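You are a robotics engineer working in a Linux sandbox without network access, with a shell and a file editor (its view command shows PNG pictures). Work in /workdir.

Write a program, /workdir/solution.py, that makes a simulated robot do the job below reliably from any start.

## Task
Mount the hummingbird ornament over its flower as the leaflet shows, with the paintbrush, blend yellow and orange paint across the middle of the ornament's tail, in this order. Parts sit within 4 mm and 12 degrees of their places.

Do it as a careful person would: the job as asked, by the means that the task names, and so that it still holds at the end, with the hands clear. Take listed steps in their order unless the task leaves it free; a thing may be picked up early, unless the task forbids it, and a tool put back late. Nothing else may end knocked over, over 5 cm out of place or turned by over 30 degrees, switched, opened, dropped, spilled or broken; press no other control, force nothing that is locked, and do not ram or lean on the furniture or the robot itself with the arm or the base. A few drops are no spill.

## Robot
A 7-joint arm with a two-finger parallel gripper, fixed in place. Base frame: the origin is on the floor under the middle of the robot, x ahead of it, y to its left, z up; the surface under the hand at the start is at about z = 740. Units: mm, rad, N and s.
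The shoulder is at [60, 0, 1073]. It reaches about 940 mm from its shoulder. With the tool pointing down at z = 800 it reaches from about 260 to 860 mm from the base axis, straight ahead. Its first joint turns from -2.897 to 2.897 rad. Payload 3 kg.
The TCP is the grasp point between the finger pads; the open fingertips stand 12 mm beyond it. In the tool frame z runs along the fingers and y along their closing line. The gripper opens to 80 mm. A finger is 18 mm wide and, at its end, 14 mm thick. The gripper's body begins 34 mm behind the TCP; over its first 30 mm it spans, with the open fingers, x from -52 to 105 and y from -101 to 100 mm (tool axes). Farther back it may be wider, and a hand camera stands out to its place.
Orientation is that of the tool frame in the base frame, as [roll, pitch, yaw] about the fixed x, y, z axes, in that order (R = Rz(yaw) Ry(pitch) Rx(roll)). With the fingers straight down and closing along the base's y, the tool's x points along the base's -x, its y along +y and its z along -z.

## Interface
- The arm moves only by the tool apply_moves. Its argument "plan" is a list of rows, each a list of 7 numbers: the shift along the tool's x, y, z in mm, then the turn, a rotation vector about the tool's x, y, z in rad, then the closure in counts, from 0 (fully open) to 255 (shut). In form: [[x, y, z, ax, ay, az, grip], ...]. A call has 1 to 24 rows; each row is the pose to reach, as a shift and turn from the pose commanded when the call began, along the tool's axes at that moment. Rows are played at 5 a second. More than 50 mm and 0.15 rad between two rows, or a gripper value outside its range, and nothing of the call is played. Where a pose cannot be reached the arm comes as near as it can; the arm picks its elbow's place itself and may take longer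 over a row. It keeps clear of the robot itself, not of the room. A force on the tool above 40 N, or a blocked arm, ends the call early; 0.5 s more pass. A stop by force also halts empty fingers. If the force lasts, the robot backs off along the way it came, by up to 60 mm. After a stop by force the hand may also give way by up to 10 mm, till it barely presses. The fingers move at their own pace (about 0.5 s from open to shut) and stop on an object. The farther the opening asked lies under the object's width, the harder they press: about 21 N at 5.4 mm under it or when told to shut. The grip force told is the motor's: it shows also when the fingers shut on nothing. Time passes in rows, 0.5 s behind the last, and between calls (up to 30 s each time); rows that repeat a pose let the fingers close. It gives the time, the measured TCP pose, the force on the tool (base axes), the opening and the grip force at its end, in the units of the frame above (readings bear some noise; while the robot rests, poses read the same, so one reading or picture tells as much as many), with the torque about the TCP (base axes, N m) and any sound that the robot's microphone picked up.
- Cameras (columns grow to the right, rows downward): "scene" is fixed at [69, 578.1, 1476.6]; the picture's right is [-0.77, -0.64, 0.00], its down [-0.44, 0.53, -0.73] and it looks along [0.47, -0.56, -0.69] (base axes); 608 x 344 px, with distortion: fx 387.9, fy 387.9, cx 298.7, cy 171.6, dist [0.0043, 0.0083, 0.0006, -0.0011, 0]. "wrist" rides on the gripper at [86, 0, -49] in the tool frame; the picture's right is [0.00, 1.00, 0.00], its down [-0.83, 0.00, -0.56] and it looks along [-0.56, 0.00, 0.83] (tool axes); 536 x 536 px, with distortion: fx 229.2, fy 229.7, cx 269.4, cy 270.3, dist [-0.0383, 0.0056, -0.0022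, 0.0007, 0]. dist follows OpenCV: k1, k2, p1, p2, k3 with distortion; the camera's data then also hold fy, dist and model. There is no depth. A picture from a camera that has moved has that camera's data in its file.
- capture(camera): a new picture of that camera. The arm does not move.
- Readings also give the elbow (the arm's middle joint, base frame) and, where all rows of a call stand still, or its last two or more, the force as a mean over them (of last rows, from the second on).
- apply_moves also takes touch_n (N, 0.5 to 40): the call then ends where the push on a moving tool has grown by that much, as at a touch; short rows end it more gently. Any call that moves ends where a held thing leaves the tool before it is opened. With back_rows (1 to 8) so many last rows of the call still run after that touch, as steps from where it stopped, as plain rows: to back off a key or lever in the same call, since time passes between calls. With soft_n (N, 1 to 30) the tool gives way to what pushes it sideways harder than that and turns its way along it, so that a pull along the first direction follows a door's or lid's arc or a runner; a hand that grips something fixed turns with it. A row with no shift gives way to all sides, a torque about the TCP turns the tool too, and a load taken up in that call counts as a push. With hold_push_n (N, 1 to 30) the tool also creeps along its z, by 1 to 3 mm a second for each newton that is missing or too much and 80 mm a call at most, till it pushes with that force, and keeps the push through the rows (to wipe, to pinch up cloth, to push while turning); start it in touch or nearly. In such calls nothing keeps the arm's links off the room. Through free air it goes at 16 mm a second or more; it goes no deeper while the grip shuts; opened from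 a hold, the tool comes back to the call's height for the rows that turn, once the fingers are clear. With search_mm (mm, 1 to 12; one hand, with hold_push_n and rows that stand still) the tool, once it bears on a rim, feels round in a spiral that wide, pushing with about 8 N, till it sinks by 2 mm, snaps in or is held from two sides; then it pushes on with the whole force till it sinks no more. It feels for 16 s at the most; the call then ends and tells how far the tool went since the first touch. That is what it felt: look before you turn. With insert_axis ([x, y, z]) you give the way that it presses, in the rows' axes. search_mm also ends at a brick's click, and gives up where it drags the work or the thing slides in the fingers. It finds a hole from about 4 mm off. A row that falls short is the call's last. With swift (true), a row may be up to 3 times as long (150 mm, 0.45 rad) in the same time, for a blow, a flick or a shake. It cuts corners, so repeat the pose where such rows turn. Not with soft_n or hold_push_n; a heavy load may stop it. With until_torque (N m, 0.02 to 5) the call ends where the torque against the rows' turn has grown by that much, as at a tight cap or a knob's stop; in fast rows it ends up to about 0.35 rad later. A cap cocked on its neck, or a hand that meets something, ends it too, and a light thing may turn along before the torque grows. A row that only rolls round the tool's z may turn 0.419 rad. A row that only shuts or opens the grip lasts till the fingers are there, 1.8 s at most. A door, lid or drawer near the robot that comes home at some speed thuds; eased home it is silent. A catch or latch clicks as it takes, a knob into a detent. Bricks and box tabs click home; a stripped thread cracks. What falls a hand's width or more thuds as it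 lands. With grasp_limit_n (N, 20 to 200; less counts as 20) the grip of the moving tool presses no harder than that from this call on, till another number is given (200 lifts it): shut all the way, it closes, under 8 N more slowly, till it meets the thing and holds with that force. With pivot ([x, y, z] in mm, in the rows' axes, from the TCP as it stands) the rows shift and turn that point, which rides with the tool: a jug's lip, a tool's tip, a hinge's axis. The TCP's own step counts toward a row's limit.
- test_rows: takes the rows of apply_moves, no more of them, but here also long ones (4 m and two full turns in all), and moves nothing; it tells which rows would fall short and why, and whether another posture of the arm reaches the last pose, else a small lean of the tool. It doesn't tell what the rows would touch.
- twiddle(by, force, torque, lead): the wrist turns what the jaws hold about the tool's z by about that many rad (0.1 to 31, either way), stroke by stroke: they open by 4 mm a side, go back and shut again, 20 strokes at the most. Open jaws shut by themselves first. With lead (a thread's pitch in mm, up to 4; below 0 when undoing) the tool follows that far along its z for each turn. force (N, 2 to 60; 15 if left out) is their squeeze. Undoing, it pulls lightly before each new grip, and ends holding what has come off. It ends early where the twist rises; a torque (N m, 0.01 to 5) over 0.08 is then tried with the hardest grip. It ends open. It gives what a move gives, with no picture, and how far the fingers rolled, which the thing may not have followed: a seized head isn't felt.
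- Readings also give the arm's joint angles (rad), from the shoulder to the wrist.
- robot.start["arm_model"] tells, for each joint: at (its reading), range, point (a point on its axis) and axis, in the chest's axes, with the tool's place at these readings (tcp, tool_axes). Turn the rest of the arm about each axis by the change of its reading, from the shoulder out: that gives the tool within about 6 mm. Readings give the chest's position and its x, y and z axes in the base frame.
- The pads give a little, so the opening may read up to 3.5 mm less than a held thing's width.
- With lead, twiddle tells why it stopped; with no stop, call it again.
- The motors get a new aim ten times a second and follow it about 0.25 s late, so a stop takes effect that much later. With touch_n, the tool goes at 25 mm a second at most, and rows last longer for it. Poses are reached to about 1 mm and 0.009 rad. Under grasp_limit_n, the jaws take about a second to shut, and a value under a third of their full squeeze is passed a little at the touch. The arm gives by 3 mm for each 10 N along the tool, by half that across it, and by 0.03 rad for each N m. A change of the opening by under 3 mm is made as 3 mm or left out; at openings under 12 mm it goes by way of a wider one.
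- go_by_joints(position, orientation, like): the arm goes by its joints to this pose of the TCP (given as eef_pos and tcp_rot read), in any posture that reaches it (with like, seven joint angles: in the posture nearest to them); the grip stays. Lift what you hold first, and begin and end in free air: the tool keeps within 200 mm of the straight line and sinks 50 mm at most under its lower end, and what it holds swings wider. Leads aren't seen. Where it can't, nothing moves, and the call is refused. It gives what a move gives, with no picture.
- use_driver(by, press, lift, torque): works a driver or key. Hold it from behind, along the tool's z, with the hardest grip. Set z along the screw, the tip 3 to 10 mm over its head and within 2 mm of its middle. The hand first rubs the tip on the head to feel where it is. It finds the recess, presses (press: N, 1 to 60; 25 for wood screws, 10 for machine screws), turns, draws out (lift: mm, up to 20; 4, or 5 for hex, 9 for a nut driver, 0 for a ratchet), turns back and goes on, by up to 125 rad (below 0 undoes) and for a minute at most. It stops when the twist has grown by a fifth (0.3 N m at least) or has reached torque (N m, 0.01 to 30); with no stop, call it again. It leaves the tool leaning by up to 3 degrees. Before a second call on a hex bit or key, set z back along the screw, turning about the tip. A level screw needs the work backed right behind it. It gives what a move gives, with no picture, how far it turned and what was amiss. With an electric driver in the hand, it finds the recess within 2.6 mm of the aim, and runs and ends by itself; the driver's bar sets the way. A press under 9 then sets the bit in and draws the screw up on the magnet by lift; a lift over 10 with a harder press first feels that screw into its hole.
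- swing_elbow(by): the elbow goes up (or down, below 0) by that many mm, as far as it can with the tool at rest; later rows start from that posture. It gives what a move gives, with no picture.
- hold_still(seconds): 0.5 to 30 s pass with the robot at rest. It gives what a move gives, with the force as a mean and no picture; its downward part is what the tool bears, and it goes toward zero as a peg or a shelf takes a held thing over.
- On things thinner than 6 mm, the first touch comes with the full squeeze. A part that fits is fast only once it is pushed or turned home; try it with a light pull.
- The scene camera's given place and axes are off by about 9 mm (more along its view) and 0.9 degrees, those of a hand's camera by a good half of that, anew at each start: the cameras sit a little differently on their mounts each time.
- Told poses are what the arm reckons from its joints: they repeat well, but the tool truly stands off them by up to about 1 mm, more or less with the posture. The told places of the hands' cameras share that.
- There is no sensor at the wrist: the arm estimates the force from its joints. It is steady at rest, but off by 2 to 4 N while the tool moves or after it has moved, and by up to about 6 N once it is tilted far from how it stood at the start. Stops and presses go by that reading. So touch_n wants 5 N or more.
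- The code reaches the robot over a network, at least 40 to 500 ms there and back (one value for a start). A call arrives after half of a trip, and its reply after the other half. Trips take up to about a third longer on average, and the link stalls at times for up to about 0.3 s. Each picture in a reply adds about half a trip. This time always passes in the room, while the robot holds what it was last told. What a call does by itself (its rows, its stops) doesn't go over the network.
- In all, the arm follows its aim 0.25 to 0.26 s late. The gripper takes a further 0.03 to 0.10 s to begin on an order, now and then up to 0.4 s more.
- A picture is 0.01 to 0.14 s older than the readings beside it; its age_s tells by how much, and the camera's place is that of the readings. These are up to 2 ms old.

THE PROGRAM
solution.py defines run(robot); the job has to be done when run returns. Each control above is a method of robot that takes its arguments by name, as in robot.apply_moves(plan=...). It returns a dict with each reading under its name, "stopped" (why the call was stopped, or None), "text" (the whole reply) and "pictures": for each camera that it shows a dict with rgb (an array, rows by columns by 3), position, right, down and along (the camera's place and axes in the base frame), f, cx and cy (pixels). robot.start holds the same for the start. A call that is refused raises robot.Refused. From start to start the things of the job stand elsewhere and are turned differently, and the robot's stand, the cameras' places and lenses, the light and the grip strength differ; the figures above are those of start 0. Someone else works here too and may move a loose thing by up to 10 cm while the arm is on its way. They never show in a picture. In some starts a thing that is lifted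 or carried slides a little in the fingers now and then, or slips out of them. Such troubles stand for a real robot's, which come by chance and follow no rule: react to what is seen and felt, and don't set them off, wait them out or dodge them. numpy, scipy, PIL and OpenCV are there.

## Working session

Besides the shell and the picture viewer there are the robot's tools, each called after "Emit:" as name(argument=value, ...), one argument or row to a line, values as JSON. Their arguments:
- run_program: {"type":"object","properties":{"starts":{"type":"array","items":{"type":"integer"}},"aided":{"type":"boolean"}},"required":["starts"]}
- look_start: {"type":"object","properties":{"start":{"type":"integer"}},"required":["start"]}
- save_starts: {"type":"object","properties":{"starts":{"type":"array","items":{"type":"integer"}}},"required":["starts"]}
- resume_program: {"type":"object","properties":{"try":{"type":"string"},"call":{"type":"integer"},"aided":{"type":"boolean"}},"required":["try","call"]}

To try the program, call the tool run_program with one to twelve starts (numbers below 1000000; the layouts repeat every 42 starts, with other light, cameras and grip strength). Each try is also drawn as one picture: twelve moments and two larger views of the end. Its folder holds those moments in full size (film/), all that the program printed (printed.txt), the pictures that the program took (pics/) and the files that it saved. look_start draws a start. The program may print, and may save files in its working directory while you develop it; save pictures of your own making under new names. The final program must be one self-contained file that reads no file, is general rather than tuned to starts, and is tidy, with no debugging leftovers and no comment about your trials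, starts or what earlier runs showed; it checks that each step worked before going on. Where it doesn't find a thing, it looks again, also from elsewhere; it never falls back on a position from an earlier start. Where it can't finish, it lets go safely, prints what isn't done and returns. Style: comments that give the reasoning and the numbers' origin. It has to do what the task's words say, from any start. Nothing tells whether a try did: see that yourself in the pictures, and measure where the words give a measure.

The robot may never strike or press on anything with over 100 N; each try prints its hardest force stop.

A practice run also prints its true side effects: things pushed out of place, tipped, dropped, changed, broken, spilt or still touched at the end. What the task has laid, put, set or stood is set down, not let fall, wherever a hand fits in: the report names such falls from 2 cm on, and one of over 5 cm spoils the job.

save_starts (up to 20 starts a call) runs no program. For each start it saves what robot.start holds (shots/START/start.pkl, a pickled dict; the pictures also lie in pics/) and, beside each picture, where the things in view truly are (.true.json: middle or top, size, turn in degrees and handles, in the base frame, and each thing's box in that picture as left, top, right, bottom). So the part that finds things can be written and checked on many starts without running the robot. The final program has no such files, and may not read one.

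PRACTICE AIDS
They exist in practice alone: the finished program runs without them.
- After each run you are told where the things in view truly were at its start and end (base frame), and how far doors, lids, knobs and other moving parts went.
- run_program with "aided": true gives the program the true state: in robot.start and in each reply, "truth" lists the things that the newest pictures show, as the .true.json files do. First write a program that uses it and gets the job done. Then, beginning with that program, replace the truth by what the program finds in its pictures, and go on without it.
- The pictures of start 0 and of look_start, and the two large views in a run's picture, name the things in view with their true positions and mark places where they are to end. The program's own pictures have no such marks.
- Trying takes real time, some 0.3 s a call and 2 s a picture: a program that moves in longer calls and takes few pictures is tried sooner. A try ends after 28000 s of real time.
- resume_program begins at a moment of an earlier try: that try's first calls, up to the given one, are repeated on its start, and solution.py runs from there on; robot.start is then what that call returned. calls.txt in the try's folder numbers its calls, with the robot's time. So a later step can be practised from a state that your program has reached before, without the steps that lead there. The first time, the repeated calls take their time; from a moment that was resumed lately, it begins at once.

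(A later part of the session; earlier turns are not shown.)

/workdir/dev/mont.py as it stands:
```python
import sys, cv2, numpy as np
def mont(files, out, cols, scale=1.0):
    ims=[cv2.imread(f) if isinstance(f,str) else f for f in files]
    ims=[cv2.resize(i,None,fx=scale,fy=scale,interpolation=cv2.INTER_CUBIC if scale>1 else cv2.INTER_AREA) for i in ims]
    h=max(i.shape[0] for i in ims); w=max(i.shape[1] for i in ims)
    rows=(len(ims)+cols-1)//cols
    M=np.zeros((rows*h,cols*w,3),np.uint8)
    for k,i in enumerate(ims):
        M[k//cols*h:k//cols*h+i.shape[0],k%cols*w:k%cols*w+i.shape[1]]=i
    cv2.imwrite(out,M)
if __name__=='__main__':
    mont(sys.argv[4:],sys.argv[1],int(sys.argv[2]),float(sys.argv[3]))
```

```bash
cd /workdir && cat src/80_mount.py src/90_run.py
```

```text
# ---------------------------------------------------------------------------------------------
# Mounting the parts
# ---------------------------------------------------------------------------------------------

HOVER = 12.0        # from this high the camera sees under the part to the mouth of its seat
# The seats have 1 mm of play, so tries 0.8 mm apart leave no gap. The tries reach farther along
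# the camera's view, where a picture tells least.
TRIES = sorted(grid(np.arange(-3, 4) * 0.8, np.arange(-2, 3) * 0.8, 0), key=lambda p: math.hypot(p[0], 1.4 * p[1]))


class Assembler(Handler):
    def seat_pose(self, name, height=0.0):
        """Where a part belongs, or so much farther up its holder. The holder's measured pose
        gives the place, the plinth the turn."""
        seat = SEATS[name]
        T = self.scene.poses[seat.holder] @ shift(z=height) @ seat.place
        return T if seat.holder == "plinth" else pose(T[:3, 3], (self.seat_pose(seat.holder) @ seat.place)[:3, :3])

    def true_place(self, name):
        """Where a part belongs when post and stem stand straight."""
        return self.scene.poses[name] if name == "plinth" else self.true_place(SEATS[name].holder) @ SEATS[name].place

    def tool_at(self, name, way, height):
        return self.seat_pose(name, height) @ way @ inverse(self.grip)

    def height_over_seat(self, name, way):
        return (self.arm.pose @ self.grip @ inverse(way))[2, 3] - self.seat_pose(name)[2, 3]

    def ways_in(self, name, grasp, points, margin=2.0):
        """How a part can be mounted with a grasp, the cheapest first: (cost, turn, height of the
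        release). The palm may meet the stem before a leaf is down; the leaf then slides the rest."""
        ways, seat = [], SEATS[name]
        for way in seat.turns:
            T = self.seat_pose(name) @ way @ grasp.tool
            if T[2, 2] > 0.1 or clearance(shift(z=seat.travel + HOVER + 10) @ T, grasp.width, points) < margin + 2:
                ways.append((math.inf, way, 0))
                continue
            # From less than 25 degrees above it, the camera misjudges how far off the mouth is.
            eye = apply(shift(z=HOVER) @ T, self.arm.mount.told[:3, 3]) - self.seat_pose(name)[:3, 3]
            blind = 5 * max(0.0, math.sin(25 * DEG) - unit(eye)[2])
            ways.append(min(((pose_cost(shift(z=early) @ T, grasp, points, margin) + blind + 0.05 * early, way, early)
                             for early in ((0, 3, 6, 9, 12) if SHAPES[name] is LEAF else (0,))),
                            key=lambda option: option[0]))
        if name == "flower":
            # Its eight petals do not tell how its square socket lies, so two turns are needed.
            pairs = [[a, b] for a, b in zip(ways, ways[1:] + ways[:1])]
            return sorted(min(pairs, key=lambda pair: pair[0][0] + pair[1][0]), key=lambda option: -option[0])
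        return [min(ways, key=lambda option: option[0])]

    def mounting_use(self, name):
        points, costs = self.scene.cloud(name), {}

        def use(grasp):
            key = grasp.tool.tobytes()
            if key not in costs:
                costs[key] = self.ways_in(name, grasp, points)[0][0] if grasp.cost < MOVING_ONLY else math.inf
            return costs[key]

        return use

    def sight(self, name, views, T, spread, starts):
        """Fits a thing near a pose; returns its pose and the share of its outline that is seen.

        Parallel edges are easily taken for each other, so the fit is begun from several sides:
        from the pose itself, and from each of the starts (changes of it) both ways."""
        hiding = self.scene.known(name) + self.load(views[-1])
        fits = [fit(views, SHAPES[name], T, spread, T, hiding, (4, 3, 2, 2), start)
                for start in [np.zeros(6), *starts, *np.negative(starts)]]
        return max([(fits[0][0], fits[0][1] + 0.04)] + fits[1:], key=lambda option: option[1])

    def sight_plinth(self, view):
        """The fit leaves room for the arm's own error in height and tilt, which a low view would
        otherwise take for a shift; that part of it is then dropped."""
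        before = self.scene.poses["plinth"]
        T, support = self.sight("plinth", [view], before, (2, 2, 0.5, 0.003, 0.003, 0.03), 4 * np.eye(6)[:2])
        if support > 0.6:
            change = inverse(before) @ T
            self.scene.note("plinth", before @ shift(*change[:2, 3]) @ turn(rotvec(change)[2] * Z))
        return support > 0.6

    def sight_holder(self, name, view):
        """Updates plinth and holder from the picture that also shows the held part, so that the
        camera's remaining error is the same for both. False if the holder's top is not seen."""
        scene, holder = self.scene, SEATS[name].holder
        if not self.sight_plinth(view):
            self.find("plinth")
            raise Setback("the plinth was not where it had been")
        if holder == "plinth":
            return True
        whole = in_sight(view, apply(scene.poses[holder], SHAPES[holder].marks[-1]), self.load(view)).all()
        if whole:
            # Post and stem have 1 mm of play in holes 16 mm deep, so they may lean by 3.5 degrees.
            T, support = self.sight(holder, [view], self.seat_pose(holder), (0.5, 0.5, 0, 0.03, 0.03, 0.05),
                                    0.04 * np.eye(6)[3:5])
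        else:
            T, support = self.sight(holder, [view], scene.poses[holder], (0.3, 0.3, 0, 0.008, 0.008, 0.02), [])
        if support > 0.6:
            scene.poses[holder] = T
        return whole and support > 0.6

    def approach(self, name, way):
        """Stops high up and to one side, where the held part cannot hide its holder."""
        high, room = self.tool_at(name, way, SEATS[name].travel + 45), self.room()
        aside = unit(np.cross(Z, apply(high, self.arm.mount.told[:3, 3]) - high[:3, 3]))
        self.go(max((pose(side * aside) @ high for side in (35, -35)), key=lambda T: min(room(T), 30) - strain(T)))
        view = self.look()
        self.check_grip(view)
        if not self.sight_holder(name, view):
            self.confirm(SEATS[name].holder)
        self.go(self.tool_at(name, way, SEATS[name].travel + HOVER + 5))

    def align(self, name, way):
        """Brings the held part over the mouth of its seat; returns the tool's pose."""
        for _ in range(5):
            view = self.look()
            self.check_grip(view)
            self.sight_holder(name, view)
            goal = self.tool_at(name, way, SEATS[name].travel + HOVER)
            distance, angle = difference(view.tool @ self.grip, goal @ self.grip)
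            if distance < 1.2 and angle < 1.5 * DEG:
                return view.tool
            if min(map(self.room(), line(view.tool, goal, 8))) < 2:
                raise Regrip(f"the {name} has turned too far in the fingers")
            if not self.arm.slide(goal, 4, view.tool, touch_n=9):
                self.lift(10)
                raise Regrip(f"the {name} met something over its seat")
        raise Setback(f"the {name} could not be lined up")

    def try_mouth(self, name, way, offset, origin):
        """Lowers the part through the mouth of its seat. If it meets the rim, it comes back up
        and the height of that touch is returned."""
        arm, travel = self.arm, SEATS[name].travel
        over, inside = (pose(offset) @ self.tool_at(name, way, travel + h) for h in (3, -8))
        # At 0.8 mm a row, the arm's lag adds only some 3 N to a touch.
        arm.play(line(origin, over, 2.5, 0.06) + line(over, inside, 0.8), origin, touch_n=6)
        if arm.gap < EMPTY:
            raise Setback(f"the {name} has slipped out")
        height = self.height_over_seat(name, way) - travel
        if height < -6.5:       # more than a picture misjudges the height by
            return None
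        arm.slide(shift(z=3 - min(height, 0)) @ arm.pose, 1.5)
        return height

    def enter(self, name, ways):
        """Finds the seat's mouth by eye, and where that misses, by feel; returns the way that fits."""
        arm, travel = self.arm, SEATS[name].travel
        self.approach(name, ways[0][1])
        for offsets in (TRIES[:1], TRIES[:5], TRIES[5:13]):
            for _, way, early in ways:
                origin = self.align(name, way)
                for offset in offsets:
                    sight = turn(heading(apply(origin, arm.mount.told[:3, 3]) - origin[:3, 3]) * Z)
                    touch = self.try_mouth(name, way, apply(sight, offset), origin)
                    if touch is None:
                        return way, early
                    view = arm.look()
                    origin = view.tool
                    # An early touch tells how far from the camera the part is, which no picture
                    # does. A late one may only mean that it has wedged in the mouth.
                    felt = (arm.pose @ self.grip)[2, 3] - touch if 1 < touch < 4.5 else None
                    self.check_grip(view, felt if len(offsets) == 1 else None)
                arm.slide(shift(z=HOVER - 3) @ arm.pose, 4)
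        raise Regrip(f"the {name} does not find its seat")

    def push_home(self, name, way, early):
        """Down along the holder, which now guides the part: till it bears, or to the release height."""
        for force in (7, 12):
            left = self.height_over_seat(name, way)
            if left > early + 2.5:
                down = self.seat_pose(name, early or -4)[:3, 3] - self.seat_pose(name, left)[:3, 3]
                self.arm.slide(pose(down) @ self.arm.pose, 1.5, touch_n=force)

    def straighten(self, name):
        """Sets the holder upright by the part on its top, whose weight then helps to keep it so.
        The upper leaf pulls the stem to one side, so the flower is taken a little to the other."""
        holder = SEATS[name].holder
        step = (self.true_place(name) @ shift(y=1.2 * (name == "flower")))[:3, 3] - self.seat_pose(name)[:3, 3]
        self.arm.slide(pose(step * (1, 1, 0)) @ self.arm.pose, 0.8, touch_n=6)
        self.scene.poses[holder] = between(self.scene.poses[holder], self.true_place(holder), 0.5)

    def misplacement(self, name, T):
        """How far a part's middle is off its place, and by what angle. The stem's play in its
        hole is no fault of the parts on it."""
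        off = apply(T, SHAPES[name].middle) - apply(self.true_place(name), SHAPES[name].middle)
        aside = max(0.0, math.hypot(*off[:2]) - {"flower": 2.0, "upper leaf": 1.2}.get(name, 0.0))
        return math.hypot(aside, off[2]), difference(T, self.true_place(name))[1]

    def before_camera(self, name):
        """Whether the camera has a part's seat near and well within its view."""
        local = apply(inverse(self.arm.pose @ self.arm.mount.told) @ self.seat_pose(name), SHAPES[name].middle)
        return bool(np.linalg.norm(local) < 240 and angle_between(local, Z) < 38 * DEG)

    def confirm(self, name):
        """Looks whether a part sits in its seat. If not, it and what rests on it count as loose."""
        scene, views, T, support = self.scene, [], None, 0.0
        for side in [None] * self.before_camera(name) + [70, -70, 0, 120]:
            view = (self.look() if side is None else
                    self.look_at(apply(self.seat_pose(name), SHAPES[name].middle), 150, 50, side))
            if not self.sight_plinth(view):
                if side is not None:
                    self.find("plinth")     # someone may have moved it
                    views = []
                continue
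            views.append(view)
            T, support = self.sight(name, views, self.seat_pose(name), (1, 1, 3, 0.05, 0.05, 0.1), 2 * np.eye(6)[:3])
            distance, angle = self.misplacement(name, T)
            # The task's 4 mm and 12 degrees, less what one picture, or several, may be off.
            if support > 0.6 and distance < 2.5 + 0.3 * len(views) and angle < (8 + 0.7 * len(views)) * DEG:
                scene.poses[name] = self.seat_pose(name)
                scene.mounted += [name] * (name not in scene.mounted)
                return
        scene.poses[name] = T if support > 0.6 else self.seat_pose(name)
        scene.mounted = [part for part in scene.mounted if name not in (part, SEATS[part].holder)]
        raise Setback(f"the {name} does not sit in its place")

    def confirm_all(self):
        """Post and stem are mostly hidden by now; what they carry tells how they stand."""
        for name in ("bird", "flower", "upper leaf", "lower leaf"):
            self.confirm(name)

    def take_off(self, name):
        options = self.grasp_options(name)
        self.scene.mounted.remove(name)
        self.move(name, options, self.mounting_use(name))

    def mount(self, name):
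        if self.held not in (None, name):
            self.lay_aside(self.mounting_use(self.held))
        if name in self.lost_at and np.linalg.norm((self.lost_at[name] - self.seat_pose(name)[:3, 3])[:2]) < 5:
            del self.lost_at[name]      # lost right over its seat, it may have dropped in
            return self.confirm(name)
        order = list(SEATS)
        if self.held is None:
            # If it has come off again, the later parts are in the hand's way.
            for later in order[:order.index(name):-1]:
                if later in self.scene.mounted:
                    self.take_off(later)
            self.fetch(name, self.mounting_use(name))
        try:
            ways = self.ways_in(name, self.present_grasp(), self.scene.cloud(), 0.3)
            if ways[0][0] == math.inf:
                raise Regrip(f"the {name} cannot be mounted as it is held")
            way, early = self.enter(name, ways)
        except Regrip:
            self.lay_aside(self.mounting_use(name))
            raise
        self.push_home(name, way, early)
        if name in ("flower", "bird"):
            self.straighten(name)
        self.let_go()
        self.confirm(name)


# ---------------------------------------------------------------------------------------------
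# The job
# ---------------------------------------------------------------------------------------------

PATIENCE = 10       # setbacks that one step may have


class Job(Painter):
    def wanting(self):
        """What is still to be done, in its order, as {description: step}."""
        steps = {} if self.arm.mount.calibrated else {"find the things": self.get_bearings}
        for name in SEATS:
            if name not in self.scene.mounted:
                steps[f"mount the {name}"] = functools.partial(self.mount, name)
        for colour in STROKES:
            if colour not in self.painted:
                steps[f"paint the tail {colour}"] = functools.partial(self.paint, colour)
        if self.brush_home is not None:
            steps["put the brush back"] = self.put_brush_back
        steps["check the ornament"] = self.inspect
        return steps

    def inspect(self):
        self.confirm_all()
        self.stand_clear()

    def stand_clear(self):
        self.look_at(self.scene.middle("plinth"), 380, 20)

    def work(self):
        """Takes the steps till the last has succeeded (True) or one has failed too often."""
        setbacks = collections.Counter()
        while max(setbacks.values(), default=0) < PATIENCE:
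            description, step = next(iter(self.wanting().items()))
            trouble = self.attempt(step)
            if trouble is not None:
                print(f"Could not {description}: {trouble}.")
                setbacks[description] += 1
                self.attempt(self.take_stock)
            elif step == self.inspect:
                return True
        return False

    @staticmethod
    def attempt(step):
        """Returns what went wrong, if anything. Nothing may end the program with a part in hand."""
        try:
            step()
        except Exception as trouble:
            return trouble
        return None

    def set_down_anyhow(self):
        """Over a free place, if the arm gets there, and down till something is felt."""
        self.attempt(lambda: self.go(pose(self.free_places(self.held)[0] + 200 * Z, self.arm.pose[:3, :3])))
        self.arm.slide(shift(z=TABLE - self.arm.pose[2, 3]) @ self.arm.pose, 3, touch_n=6)
        self.let_go()

    def give_up(self):
        """Puts down what is held, in the best way that works, and takes the hand away."""
        for way in [self.put_brush_back] * (self.held == "brush") + [
                lambda: self.lay_aside(lambda grasp: 0.0), self.set_down_anyhow]:
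            if self.held is not None:
                self.attempt(way)
        self.attempt(self.stand_clear)


def run(robot):
    job = Job(robot)
    if job.work():
        print("The ornament is mounted and its tail painted.")
    else:
        job.give_up()
        print("Not done:", "; ".join(job.wanting()))
```

```bash
cd /workdir && cat src/85_paint.py dev/trace.py build.sh
```

```text
# ---------------------------------------------------------------------------------------------
# Painting. A stroke takes 1 to 2 N, less than the arm can feel. But at that force the brush
# pivots between the pads, so it is pressed past the surface by more than any error, square to
# its length: its tip then stays put, and cannot press any harder.
# ---------------------------------------------------------------------------------------------

# A face has z as its normal. That of the tail lies in its middle, with x towards the body.
TAIL_FACE = shift(-25.5, 1, 36.5) @ turn(18 * DEG * Y)
DISH_FLOOR = 2.4
BRISTLES, BRISTLE_RADIUS = BRUSH_TIP - 4.7 * X, 3.5     # they touch things like a ball of this size
LEAD = 2.8      # their point lays the paint this far ahead of where they touch
HANDLE = Shape([rings((-89.2, 4), (60, 4), sides=8)[:, [2, 0, 1]]])
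PRESS = 3.6     # up to 2.5 mm are taken up by the give of pads and bird; the rest covers the errors
# The tail is a fan 21 mm wide whose middle third is 9 mm long; paint spreads 1.5 mm round a
# stroke, with a soft edge of 2 mm more. The strokes lie side by side and follow the feathers,
# since strokes from side to side would twist the bird on its peg. The outer feathers are shorter.
# Yellow leads at the tip's end and orange at the body's, and in between the two are mixed.
LANES = (0, -3, 3, -6, 6, -8.5, 8.5)
STROKES = {colour: np.array([((start + 0.04 * y * y, y), (start + 7.2, 0.93 * y)) for y in LANES])
           for colour, start in [("yellow", -4.3), ("orange", -3.7)]}
# The hue, (green - blue) / (red - blue), is the same in glare and shade. The bare tail has about
# 0.47. A coat of yellow raises it, and one of orange on the yellow lowers it, by so much.
HUE_STEPS = {"yellow": 0.2, "orange": -0.15}

# attitude: the brush's. aside: the hand's step from touching the face to seeing it past the brush.
Setup = collections.namedtuple("Setup", "face attitude aside")


def hues(view, colour, face):
    """The hues at eight spots along each of a colour's strokes, [spot, lane], a little in from
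    the tail's edge. Bare or painted, the tail is warm in colour; spots that are not give nan."""
    starts, ends = np.swapaxes(STROKES[colour] * (0.9, 0.88), 0, 1)
    pixels = view.project(apply(face, np.linspace(starts, ends, 8) @ [X, Y]))
    red, green, blue = np.moveaxis(sample(view.image, pixels), -1, 0)
    return np.where(sample(colour_map(view, "warm"), pixels) > 0.5, (green - blue) / np.maximum(red - blue, 10), np.nan)


class Painter(Assembler):
    def __init__(self, robot):
        super().__init__(robot)
        self.brush_home = None
        self.painted = []
        self.hues_before = {}

    def brush_at(self, setup, point=(0, 0), depth=0.0):
        """The tool's pose for painting a point of a face: just touching it, or pressed deeper."""
        touch = apply(setup.face, (*(point - LEAD * self.ahead(setup)), BRISTLE_RADIUS))
        return pose(touch) @ setup.attitude @ shift(*-BRISTLES - depth * Z) @ inverse(rolled(self.grip, -Y))

    @staticmethod
    def ahead(setup):
        """The way along the face that the brush points."""
        return unit((setup.attitude[:3, 0] @ setup.face[:3, :3])[:2])

    def step_aside(self, setup, room):
        """The step to a free place for seeing a face, or None. It goes up and to one side, and as
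        far forward as keeps the face off the picture's edge, which is 50 degrees from its middle."""
        T, forward, options = self.brush_at(setup), unit(setup.attitude[:3, 0] * (1, 1, 0)), []
        for far, high, side in itertools.product((0, 8, 16), (18, 26), (15, -15)):
            step = far * forward + high * Z + side * T[:3, 1]
            off = angle_between(apply(inverse(pose(step) @ T @ self.arm.mount.told), setup.face[:3, 3]), Z)
            least = min(map(room, line(shift(z=18) @ T, pose(step) @ T, 8)))
            if least > 6:
                options.append((max(off / DEG, 38) + (far + high) / 8 - min(least, 15) / 4, step))
        return min(options, key=lambda option: option[0], default=(0, None))[1]

    def hover_over(self, face):
        """Takes the brush to above a face and returns the setup: best along the face's x, where
        no feather lies under the ferrule, and slanted to it by about 35 degrees."""
        points, present, options = self.scene.cloud(), posture(self.arm.pose), []
        for yaw, pitch in itertools.product(YAWS, (25, 32, 40, 48, 56)):
            setup = Setup(face, yaw @ turn(pitch * DEG * Y), None)
            T, slant = self.brush_at(setup), angle_between(setup.attitude[:3, 0], face[:3, 2]) - 90 * DEG
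            if slant > 22 * DEG and strain(T) < 10:
                way = 0.0 if present is None else np.abs(posture(T)[0] - present[0]).max()
                options.append((2 * strain(T) + 3 * abs(slant - 35 * DEG) + 1.5 * abs(self.ahead(setup)[1]) + 0.1 * way, setup, T))
        room = self.room()
        for _, setup, T in sorted(options, key=lambda option: option[0]):
            # The strokes reach 8 mm to either side.
            if (all(clearance(T @ shift(y=y), self.arm.gap, points, (HANDLE, self.grip)) > 4 for y in (0, -8, 8))
                    and all(room(shift(z=z) @ T) > 8 for z in (18, 29))):
                aside = self.step_aside(setup, room)
                if aside is not None and find_route(self.arm.pose, shift(z=40) @ T, room):
                    self.go(shift(z=40) @ T)
                    return setup._replace(aside=aside)
        raise Regrip("the brush cannot get there as it is held")

    def guide(self, stops):
        """Moves through (pose, step) pairs, and backs off from anything that is felt."""
        way, last = [], self.arm.pose
        for T, step in stops:
            way, last = way + line(last, T, step), T
        if not self.arm.play(way, touch_n=10):
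            self.arm.slide(shift(z=20) @ self.arm.pose, 4)
            raise Setback("the brush met something")

    def peek(self, setup):
        """A picture of a face from aside, which also tells how the brush now sits in the fingers."""
        T = self.brush_at(setup)
        self.guide([(shift(z=18) @ T, 5), (pose(setup.aside) @ T, 5)])
        view = self.look()
        self.check_grip(view)
        return view

    def stroke(self, setup, ends, depth, gain=0.0):
        """One stroke between two points of a face, going deeper by the gain. The brush is drawn,
        since pushed it would jam. It rests a row at both ends, as the arm cuts corners."""
        start, end = sorted(ends, key=lambda point: -point @ self.ahead(setup))
        self.guide([(self.brush_at(setup, point, down), step) for point, down, step in [
            (start, -8, 5), (start, depth, 1.5), (start, depth, 1),
            (end, depth + gain, 1.5), (end, depth + gain, 1), (end, -8, 3)]])

    def dip(self, colour):
        """Draws the brush through the middle of a puddle, till its bristles show that colour."""
        setup = self.hover_over(self.scene.poses["dish"] @ shift(*PAINTS[colour], DISH_FLOOR))
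        around = grid(range(-18, 19, 2), range(-18, 19, 2), 1)
        seen = Evidence([self.look_aside(self.peek(setup))]).at(colour, apply(setup.face, around))
        if seen.sum() < 30:     # of some 80 points that a puddle covers
            self.find("dish")
            raise Setback(f"the {colour} paint was not where it had been")
        middle, ahead = np.average(around, 0, seen)[:2], self.ahead(setup)
        for depth in (2.5, 4, 6):
            self.stroke(setup, [middle + 3 * ahead, middle], depth)
            view = self.peek(setup)
            bristles = apply(view.tool @ self.grip, grid(range(79, 87), [-0.7, 0, 0.7], 1))
            if sample(colour_map(view, colour), view.project(bristles)).mean() > 0.4:
                return
        raise Setback(f"the brush does not take up the {colour} paint")

    def measure_bird(self):
        """The bird may sit some degrees askew, which moves its tail; so it is seen from two sides."""
        self.confirm_all()
        views = [self.look_at(apply(self.seat_pose("bird"), (-15, 0, 36)), 130, *angles) for angles in [(10, 0), (45, 90)]]
        T, support = self.sight("bird", views, self.seat_pose("bird"), (1, 1, 1.5, 0.04, 0.04, 0.12),
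                                np.diag([2.5, 2.5, 0, 0, 0, 0.1])[[0, 1, 5]])
        if support < 0.5:
            raise Setback("the bird could not be measured")
        self.scene.poses["bird"] = T

    def peek_at_tail(self, colour, setup):
        """The share of a full coat of this colour that each spot has; nan where it is not seen."""
        now = hues(self.peek(setup), colour, setup.face)
        if np.isnan(now).mean() > 0.6:
            self.measure_bird()
            raise Setback("the bird was not where it had been")
        return (now - self.hues_before.setdefault(colour, now)) / HUE_STEPS[colour]

    def lay_coat(self, colour, repeat):
        """Strokes the lanes that are not seen to be covered, and returns how many stay thin. With
        each repeat they go deeper, longer and, as the tail falls away to its sides, farther out."""
        self.dip(colour)
        setup = self.hover_over(self.scene.poses["bird"] @ TAIL_FACE)
        wanting = np.sum(self.peek_at_tail(colour, setup) >= 0.5, axis=0) < 6
        gain = 0.45 + 0.35 * repeat     # the brush stays pivoted, so it only bears while going deeper
        for k, ends in enumerate(STROKES[colour][wanting] * (1 + 0.15 * repeat, 1 + 0.08 * repeat)):
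            self.stroke(setup, ends, PRESS + gain * k, gain)
        return np.sum(np.sum(self.peek_at_tail(colour, setup) < 0.5, axis=0) > 2)

    def paint(self, colour):
        if self.held is None:
            self.measure_bird()
            self.find("dish")
            self.fetch("brush", self.painting_use)
        try:
            # A lane that stays thin after a repeat is one seen over the tail's edge.
            covered = any(self.lay_coat(colour, repeat) <= repeat for repeat in range(3))
        except Regrip:
            self.lay_aside(self.painting_use)
            raise
        if not covered:
            self.measure_bird()
            raise Setback(f"the {colour} paint does not cover the tail")
        self.painted.append(colour)

    def painting_use(self, grasp):
        """Best is a grasp that also serves to put the brush back."""
        return math.inf if grasp.cost >= MOVING_ONLY else min(self.returning_use(grasp), 4.0)

    def returning_use(self, grasp):
        return 0.0 if self.brush_home is None else self.brush_place(grasp)[0]

    def brush_place(self, grasp):
        """The cost of putting the brush back with a grasp, and the pose for it: its own place or,
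        if the ornament now keeps the hand from that, one well within 5 cm and 30 degrees of it."""
        points, best = self.scene.cloud("brush"), (math.inf, None)
        for (x, y, yaw), z in itertools.product([(0, 0, 0), (0, -8, 0), (0, 8, 0), (0, -20, 0), (0, 20, 0), (-20, 0, 0),
                                                 (20, 0, 0), (0, 0, -15), (0, 0, 15)], (0, 6)):
            cost, T = math.hypot(x, y, yaw) / 8 + z / 5, shift(z=z) @ self.brush_home @ shift(x, y) @ turn(yaw * DEG * Z)
            if cost < best[0]:
                best = min(best, (cost + pose_cost(T @ grasp.tool, grasp, points, 0.5), T), key=lambda option: option[0])
        return best

    def take(self, name, grasp):
        T = self.scene.poses[name]
        super().take(name, grasp)
        if name == "brush" and self.brush_home is None:
            self.brush_home = T

    def mount(self, name):
        if self.held == "brush":
            self.put_brush_back()
        super().mount(name)

    def put_brush_back(self):
        if self.held is None:
            self.fetch("brush", self.returning_use)
        cost, T = self.brush_place(self.present_grasp())
        if cost == math.inf:
            self.lay_aside(self.returning_use)
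            raise Setback("the brush cannot be put back as it is held")
        self.put_down(T)
        self.find("brush")
        distance, angle = difference(self.scene.poses["brush"], self.brush_home)
        if distance > 42 or angle > 25 * DEG:
            raise Setback("the brush has rolled away from its place")
        self.brush_home = None

import pickle,time,builtins
TF=open('trace.txt','w'); NOTES=[]; NTRY=collections.Counter()
def print(*a):
    s=' '.join(map(str,a)); TF.write(s+'\n'); TF.flush()
    if s.startswith(('Could not','Not done','CRASH','DEV','The ornament','pictures','    WATCH','  PUT DOWN')): NOTES.append(s[:110] if not s.startswith('  PUT') else s[2:].split('[')[0])
    if s.startswith('    try'): NTRY[TAG[0][7:]]+=1
    if s.startswith('  COAT'): NTRY[s.split()[1]]+=1
LOG=[]; TAG=['survey']; T0=time.time()
np.set_printoptions(precision=2,suppress=True,linewidth=170)
TN={'leaflet':'leaflet','plinth':'slate plinth','block':'drying block','post':'oak post','stem':'flower stem','dish':'paint dish','rest':'brush rest','brush':'paintbrush','flower':'clay flower','lower leaf':'clay leaf','upper leaf':'clay leaf','bird':'hummingbird ornament'}
JOB=[None]
def f6(T): return f"{T[:3,3].round(2).tolist()} {(rotvec(T)/DEG).round(1).tolist()}"
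class Spy:
    def __init__(s,r): s.r=r; s.n=0; s.start=r.start; s.Refused=r.Refused
    def __getattr__(s,k):
        f=getattr(s.r,k)
        def g(**kw):
            s.n+=1; r=f(**kw)
            if k=='capture':
                j=JOB[0]
                if kw['camera']=='wrist' and j: LOG.append(dict(tag=TAG[0],n=s.n,pic=r['pictures']['wrist'],last={k:x for k,x in j.arm.reading.items() if k not in('pictures','truth')},truth=r.get('truth'),poses=dict(j.scene.poses),held=j.held,grip=j.grip,error=j.arm.mount.error.copy(),told=j.arm.mount.told.copy(),mounted=list(j.scene.mounted),table=None if j.scene.table is None else j.scene.table.points[j.scene.table.vertices],fixtures=j.scene.fixtures,colour=j.arm.mount.table_colour,extra={k:(tuple(x) if k=='grasp' and x else x) for k,x in vars(j).items() if k in('grasp','home')}))
            else:
                o={a:b for a,b in kw.items() if a not in('plan','position','orientation','like','insert_axis')}
                if 'grasp_limit_n' in o or 'hold_push_n' in o or (r['stopped'] and ('as much as was asked' not in r['stopped'] or TAG[0][:6]!='insert')) or 'out of reach' in r['text']:
                    print(f"    #{s.n} {k if k!='apply_moves' else len(kw['plan'])} {o} -> z{r['eef_pos'][2]:.1f} gap{r['finger_gap']} F{r['contact_force']} {str(r['stopped'])[:70] if r['stopped'] else ''}"+(' OUT OF REACH' if 'out of reach' in r['text'] else '')+(' | '+r['text'].split('\n')[0][:260] if 'search_mm' in kw else ''))
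            return r
        return g
def wrapm(cls,name,before=None,after=None):
    f=getattr(cls,name)
    def g(self,*a,**k):
        x=before(self,*a,**k) if before else None
        r=f(self,*a,**k)
        if after: after(self,r,x,*a,**k)
        return r
    setattr(cls,name,g)
def terr(name,T):
    ts=[t for t in (LOG[-1]['truth'] or []) if t['name']==TN[name]]
    if not ts: return ''
    c=apply(T,SHAPES[name].middle); t=min(ts,key=lambda t:np.linalg.norm(c-t['centre']))
    return f"truth d{(c-t['centre']).round(1).tolist()} yaw{t['yaw']} tilt{t['tilt']} z{t['foot_top_z']}"
def tag(t): TAG[0]=t
wrapm(Finder,'__init__',after=lambda s,r,x,rob: JOB.__setitem__(0,s))
wrapm(Finder,'overview',before=lambda s: (tag('survey'),print('  overview p',len(LOG))),after=lambda s,r,x: tag('plinth'))
wrapm(Finder,'get_bearings',after=lambda s,r,x: print('bearings',len(LOG),'cam',f6(s.arm.mount.error),'missing',[n for n in SHAPES if n not in s.scene.poses]))
wrapm(Finder,'find',before=lambda s,n,*a: tag('find '+n),after=lambda s,r,x,n,*a: print(f'found {n} p{len(LOG)-1}',s.scene.middle(n).round(0).tolist(),f'tilt {angle_between(s.scene.poses[n][:3,2],Z)/DEG:.0f}',terr(n,s.scene.poses[n])))
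wrapm(Handler,'take',before=lambda s,n,g: (tag('take '+n),print(f'  take {n} #{s.arm.robot.n} at',g.tool[:3,3].round(1).tolist(),'z',g.tool[:3,2].round(2).tolist(),'y',g.tool[:3,1].round(2).tolist())))
wrapm(Handler,'put_down',before=lambda s,T: (tag('put '+s.held),print(f'  PUT DOWN {s.held} #{s.arm.robot.n}',f6(T))))
Q=[0]
wrapm(HeldPart,'fit',after=lambda s,r,x,*a: Q.__setitem__(0,r[1]))
def gl(s,x,v,*a):
    d=s.grip@inverse(x); print(f'    grip p{len(LOG)-1} q{Q[0]:.2f}',d[[0,2],3].round(1).tolist(),round(rotvec(d)[1]/DEG,1),terr(s.held,v.tool@s.grip),'felt' if a and a[0] else '')
wrapm(Handler,'check_grip',before=lambda s,*a: s.grip,after=lambda s,r,x,*a: gl(s,x,*a))
wrapm(Assembler,'enter',before=lambda s,n,w: (tag('insert '+n),print(f'  insert {n} #{s.arm.robot.n}',[(round(c,1),e) for c,_,e in w])))
wrapm(Assembler,'sight_plinth',before=lambda s,v: s.scene.poses['plinth'],after=lambda s,r,x,v: (not r or difference(x,s.scene.poses['plinth'])[0]>1.5) and print('    PLINTH',r,f6(inverse(x)@s.scene.poses['plinth'])))
wrapm(Assembler,'sight',after=lambda s,r,x,n,*a: n!='plinth' and print(f'    sight {n} p{len(LOG)-1} {r[1]:.2f}',f6(inverse(s.seat_pose(n))@r[0]),terr(n,r[0]) if TAG[0][:4]=='conf' else ''))
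wrapm(Assembler,'try_mouth',after=lambda s,r,x,n,w,o,*a: print(f'    try #{s.arm.robot.n}',o[:2].round(1).tolist(),'IN' if r is None else f'rim {r:.1f}'))
wrapm(Assembler,'push_home',after=lambda s,r,x,n,w,e: print(f'    home at {s.height_over_seat(n,w):.1f} F{s.arm.force[2]}'))
wrapm(Assembler,'straighten',before=lambda s,n: s.arm.pose,after=lambda s,r,x,n: print('    straightened',((s.arm.pose-x)[:3,3]@s.scene.poses['plinth'][:3,:3]).round(1).tolist()))
wrapm(Assembler,'misplacement',after=lambda s,r,x,n,T: print(f'      off {r[0]:.1f} {r[1]/DEG:.1f}'))
wrapm(Assembler,'confirm',before=lambda s,n: tag('confirm '+n))
wrapm(Scene,'watch',before=lambda s,*a: dict(s.poses),after=lambda s,r,x,*a: [print('    WATCH moved',n,round(difference(x[n],s.poses[n])[0])) for n in x if x[n] is not s.poses[n]])
wrapm(Painter,'paint',before=lambda s,c: (tag('paint '+c),print('PAINT',c,'#',s.arm.robot.n)))
wrapm(Painter,'lay_coat',before=lambda s,c,k: tag('paint '+c),after=lambda s,r,x,c,k: print('  COAT',c,k,'thin',r))
wrapm(Painter,'hover_over',after=lambda s,r,x,f: print(f'  hover #{s.arm.robot.n} brush dir in face',(r.attitude[:3,0]@f[:3,:3]).round(2).tolist(),f'strain {strain(s.arm.pose):.1f}','aside',r.aside.round().tolist()))
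wrapm(Painter,'peek_at_tail',after=lambda s,r,x,c,*a: print(f'    tints p{len(LOG)-1}',np.median(np.nan_to_num(r,nan=-9),0).astype(float).round(1).tolist(),'nan',int(np.isnan(r).sum())))
import traceback
def _attempt(step):
    try: step()
    except Setback as e: return e
    except Exception as e: print('CRASH',traceback.format_exc()[-900:]); return e
Job.attempt=staticmethod(_attempt)
def _tail(s,*a):
    if a and s.held: return
    tag('end')
    for ang in [(100,15,0)]: s.look_at(apply(s.scene.poses['bird'],(-24,0,36)),*ang)
    print('TAILPIC',len(LOG)-1)
wrapm(Job,'stand_clear',before=lambda s: 'bird' in s.scene.mounted and _tail(s))
_run=run
def final():
    t={}
    for l in LOG:
        leaves=[x for x in l['truth'] or [] if x['name']=='clay leaf']
        t.update({x['name']:x for x in l['truth'] or []})
        if len(leaves)==2: t['l1'],t['l2']=sorted(leaves,key=lambda x:x['centre'][2])
    if 'l1' not in t: return ''
    P=t['slate plinth']; R=turn(-P['yaw']*DEG*Z); s='FINAL'
    for n,nom in {'clay flower':(31,-8,75),'hummingbird ornament':(-27,7,109),'l2':(31,-28,39.5)}.items():
        d=apply(R,np.array(t[n]['centre'])-P['centre'])+(0,0,10)-nom; s+=f" {n.split()[-1][:4]} {np.linalg.norm(d):.1f} t{t[n]['tilt']}"
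    return s
def run(robot):
    try: _run(Spy(robot))
    finally:
        pickle.dump(LOG,open('log.pkl','wb')); print('pictures',len(LOG),'real',round(time.time()-T0),'robot',JOB[0].arm.reading['time_s']); builtins.print(' | '.join(NOTES)[-900:],dict(NTRY),final())
#!/bin/sh
# build.sh [final]
cd /workdir
if [ "$1" = final ]; then cat src/[1-9]*.py > solution.py; else cat src/[1-9]*.py dev/trace.py $1 > solution.py; fi
python3 -c "import ast;ast.parse(open('solution.py').read())"
```

```bash
cd /workdir && cat dev/ld.py dev/ed.py dev/v3.py dev/v5.py dev/f3.py; ls runs | tail -30; ls dev; df -h . | tail -1
```

```text
import sys,pickle,glob,re,time,json
sys.path.insert(0,'/workdir/dev')
from mont import mont
for f in sorted(glob.glob('/workdir/src/[1-8]*.py')): exec(compile(open(f).read(),f,'exec'))
np.set_printoptions(precision=2,suppress=True,linewidth=170)
def tcp(last): return pose(last['eef_pos'],Rotation.from_euler('xyz',last['tcp_rot']).as_matrix())
def loadlog(path):
    L=pickle.load(open(path+'/log.pkl','rb'))
    m=Mount(pose((86,0,-49),Rotation.from_euler('xyz',[-34.2,0,90],degrees=True).as_matrix()))
    V=[]
    for l in L:
        v=View(l['pic'],m,l['last']['finger_gap']); v.tag=l['tag']; v.truth=l.get('truth'); v.last=l['last']; V.append(v)
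    return V
def truthof(V,name):
    for v in V:
        for t in v.truth or []:
            if t['name']==name: return t
def tpose(t): return shift(t['centre'][0],t['centre'][1],t['foot_top_z'][0])@turn(t['yaw']*DEG*Z)
def draw(v,items,c=None,r=90,s=3,txt=''):
    if c is None: c=v.project(apply(items[0][1],items[0][0].middle))
    x0,y0=int(c[0]-r),int(c[1]-r)
    im=cv2.warpAffine(np.ascontiguousarray(v.rgb[...,::-1]),np.float32([[s,0,-x0*s],[0,s,-y0*s]]),(int(2*r*s),)*2,flags=cv2.INTER_CUBIC)
    for k,(sh,T) in enumerate(items):
        p,n=outline(v,sh,T,spacing=2.5)
        for u in v.project(apply(T,p)): cv2.circle(im,(int(round((u[0]-x0)*s*8)),int(round((u[1]-y0)*s*8))),6,[(255,0,255),(0,255,255),(255,255,0),(0,0,255)][k%4],-1,cv2.LINE_AA,3)
    im=np.ascontiguousarray(im[::-1,::-1]); cv2.putText(im,txt,(4,16),0,0.5,(0,0,255),1,cv2.LINE_AA)
    return im
def calrun(run,verbose=True):
    V=loadlog('runs/'+run); m=V[0].mount
    S=np.array([inverse(tcp(v.last))@v.told for v in V]); m.told=pose(S[:,:3,3].mean(0),Rotation.from_matrix(S[:,:3,:3]).mean().as_matrix())
    T0=tpose(truthof(V,'slate plinth'))
    P=[v for v in V if v.tag=='plinth']+[v for v in V if v.tag=='survey' and (sample(v.unhidden(),v.project(apply(T0,PLINTH.corners)))>0.9).all()]
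    T,s=calibrate(P,PLINTH,T0); m.calibrated=True
    if verbose: print(run,len(P),round(s,2),m.error[:3,3],rotvec(m.error)/DEG,(inverse(T0)@T)[:3,3],rotvec(inverse(T0)@T)/DEG)
    return V
def shapefit(make,p0,groups,spread,reaches=(5,4,4,3,3,2,2,2),prior=3.0,pervw=0.3):
    """make(p)->(pieces,marks); groups: list of [views,T]"""
    p=np.array(p0,float); NP=len(p); spread=np.array(spread,float)
    def flat(p):
        pc,mk=make(p); return [np.asarray(a,float) for a in list(pc)+list(mk)],len(pc)
    allv=[(v,g) for g,(vs,_) in enumerate(groups) for v in vs]; Ts=[T for _,T in groups]; E=np.zeros((len(allv),3))
    for reach in reaches:
        base,npc=flat(p); D=[flat(p+1e-3*e)[0] for e in np.eye(NP)]
        MS=[np.concatenate([b[:,:,None]]+[((d[k]-b)/1e-3)[:,:,None] for d in D],2) for k,b in enumerate(base)]
        n=NP+6*len(groups)+3*len(allv); H=np.zeros((n,n)); gr=np.zeros(n); R=[]
        for k,(v,g) in enumerate(allv):
            T=shift(*E[k])@Ts[g]
            rims=[rim(v.project(apply(T,m[:,:,0])),m.reshape(len(m),-1),1.5) for m in MS]
            own=np.concatenate([np.full(len(r[0]),j) for j,r in enumerate(rims)]); M=np.vstack([r[0] for r in rims]).reshape(-1,3,NP+1); N=np.vstack([r[1] for r in rims])
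            px=v.project(apply(T,M[:,:,0])); o=px+1.5*N; keep=sample(v.unhidden(),px)>0.99
            for j,(_,_,(s,f)) in enumerate(rims[:npc]): keep&=(own==j)|(own>=npc)|((o@s.T-f).max(1)>0)
            M,N,px=M[keep],N[keep],px[keep]; off,ok=find_edges(v,px,N,reach); M,N,px,off=M[ok],N[ok],px[ok],off[ok]
            P=M[:,:,0]; J3=np.stack([((v.project(apply(T,P+1e-3*e))-px)*N).sum(1)/1e-3 for e in np.eye(3)],1)
            J=np.zeros((len(P),n)); J[:,:NP]=np.einsum('ni,nij->nj',J3,M[:,:,1:]); J[:,NP+6*g:NP+6*g+6]=np.c_[J3,np.cross(P,J3)]
            o=NP+6*len(groups)+3*k; J[:,o:o+3]=J3@T[:3,:3].T
            w=1/(1+(off/(0.25*reach))**2); H+=(J.T*w)@J; gr+=(J.T*w)@off; R.append(off)
        pr=np.r_[np.full(NP,1/prior**2),np.tile(1/np.maximum(spread,1e-5)**2,len(groups)),np.full(3*len(allv),1/pervw**2*4)]
        cur=np.r_[p-p0,np.zeros(6*len(groups)),E.ravel()]
        d=np.linalg.solve(H+np.diag(pr),gr-pr*cur); p+=d[:NP]
        for g in range(len(groups)): Ts[g]=Ts[g]@twist(d[NP+6*g:])
        E+=d[NP+6*len(groups):].reshape(-1,3); R=np.concatenate(R)
    print('resid',round(np.median(abs(R)),2),round((abs(R)<1).mean(),2),'p',np.round(p,1).tolist())
    sh=Shape(*make(p)); return p,sh,Ts,[(v,shift(*E[k])@Ts[g]) for k,(v,g) in enumerate(allv)]
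def sub(f,a,b):
    f='/workdir/'+f; s=open(f).read(); assert s.count(a)==1,(f,a,s.count(a)); open(f,'w').write(s.replace(a,b))
def between(f,a,b,new):
    f='/workdir/'+f; s=open(f).read(); i=s.index(a); j=s.index(b,i) if b else len(s); open(f,'w').write(s[:i]+new+s[j:])
exec(open('/workdir/dev/ld.py').read())
# v3 run idx,idx,... [radius scale cols]: logged pictures with the overlay of what the program believed just after each
def load2(run):
    L=pickle.load(open('runs/'+run+'/log.pkl','rb')); V=[]
    for k,l in enumerate(L):
        n=L[min(k+1,len(L)-1)]; m=Mount(L[-1]['told']); m.error=L[-1]['error']; m.calibrated=True; m.table_colour=V[0].mount.table_colour if V else L[-1].get('colour')
        v=View(l['pic'],m,l['last']['finger_gap']); v.tag=l['tag']; v.truth=l.get('truth'); v.last=l['last']; v.l=l; v.n=n
        if not V: chroma(v)
        V.append(v)
    return V
if __name__=='__main__':
    V=load2(sys.argv[1]); ims=[]; r=int(sys.argv[3]) if len(sys.argv)>3 else 200; s=float(sys.argv[4]) if len(sys.argv)>4 else 1.2
    for k in sys.argv[2].split(','):
        raw=k.endswith('r'); k=int(k.rstrip('r')); v=V[k]
        n=v.n if v.n['held']==v.l['held'] else v.l
        items=[(SHAPES[a],T) for a,T in n['poses'].items() if a!='leaflet' and apply(inverse(v.camera),T[:3,3])[2]>30]
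        if n['held']: items=[(SHAPES[n['held']],v.tool@n['grip'])]+items
        ims.append(draw(v,[] if raw else items,c=(268,int(sys.argv[6]) if len(sys.argv)>6 else 300),r=r,s=s,txt=f'{k} {v.tag}'))
    mont(ims,'dev/a.png',int(sys.argv[5]) if len(sys.argv)>5 else 3,1)
# v5 run:idx ... : tall crops with the believed held pose (magenta)
__name__='x'
exec(open('/workdir/dev/v3.py').read())
def one(run,k):
    L=pickle.load(open('runs/'+run+'/log.pkl','rb')); l=L[k]; n=L[min(k+1,len(L)-1)]
    m=Mount(L[-1]['told']); m.error=L[-1]['error']; m.calibrated=True; m.table_colour=L[-1]['colour']
    v=View(l['pic'],m,l['last']['finger_gap']); v.l,v.n,v.truth,v.tag=l,n,l.get('truth'),l['tag']; return v
if sys.argv[0].endswith('v5.py'):
    ims=[]
    for spec in sys.argv[1:]:
        run,k=spec.split(':'); v=one(run,int(k)); n=v.n if v.n['held']==v.l['held'] else v.l
        im=draw(v,[(SHAPES[n['held']],v.tool@n['grip'])],c=(268,380),r=156,s=2.4,txt='')[:,225:-225].copy()
        cv2.putText(im,spec[9:],(4,740),0,0.6,(0,0,255)); ims.append(im)
    cv2.imwrite('dev/a.png',np.hstack(ims))
__name__='x'
exec(open('/workdir/dev/ld.py').read())
L=pickle.load(open('runs/023_start17/log.pkl','rb')); l=L[-3]
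J=Painter.__new__(Painter); sc=J.scene=Scene([69,578,1476]); sc.poses=dict(l['poses']); sc.fixtures=l['fixtures']; sc.table=ConvexHull(l['table']); J.held=None
J.arm=type('A',(),{})(); J.arm.mount=Mount(l['told']); sc.mounted=list(l['mounted'])
t=time.time(); o=J.grasp_options('flower'); print(time.time()-t,len(o),[(round(c,2),(sc.poses['flower']@g.tool)[:3,2].round(2).tolist()) for c,g in o[:4]])
t=time.time(); o=J.grasp_options('flower'); print(time.time()-t)
g,T=J.plan_resting('flower',o,J.mounting_use('flower')); print(T.round(2))
pts=sc.cloud(); P=sc.poses['flower']@g.tool@shift(z=-45); print(len(find_route(tcp(l['last']),P,lambda T: clearance(T,g.opening,pts))))
019_start30
020_start0
021_start0
022_start3
022_start30
023_start10
023_start17
023_start30
023_start6
024_start17
025_start44
025_start59
025_start66
025_start73
027_start56
027_start66
027_start73
027_start74
027_start75
027_start78
027_start82
027_start95
028_start127
028_start130
028_start133
028_start164
028_start165
028_start66
028_start75
028_start95
a.png
b.png
b1.png
b1.py
b2.png
b2.py
b3.py
b4.py
b5.py
b5l.py
b6.py
b6l.py
birdfit.pkl
c1.py
c2.py
c3.py
cal.pkl
cal3.pkl
carve.npy
col.py
d1.py
d2.py
d3.py
drop.py
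e1.py
e2.py
e3.py
e4.py
e5.py
ed.py
f1.py
f2.py
f3.py
f9.py
g1.py
h1.py
h2.py
h3.py
h4.py
h5.py
h6.py
j1.py
k1.py
k2.py
l1.py
ld.py
lin.py
logger.py
m1.py
m2.py
m3.py
mont.py
o0.txt
o1.txt
p1.py
p2.py
p3.py
p4.py
p5.py
p6.py
p7.py
q1.py
q2.py
q3.py
q4.py
q5.py
r1.py
r2.py
r2s.sh
r3.py
res.py
rods.pkl
s1.py
s2.py
s3.py
s4.py
s9.py
state.py
t1.py
t2.py
t3.py
tr.py
trace.py
v0.py
v1.py
v2.py
v3.py
v4.py
v5.py
x1.py
x2.py
xarm.py
xlib.py
/dev/vda        252G  6.9G   75G   9% /
```

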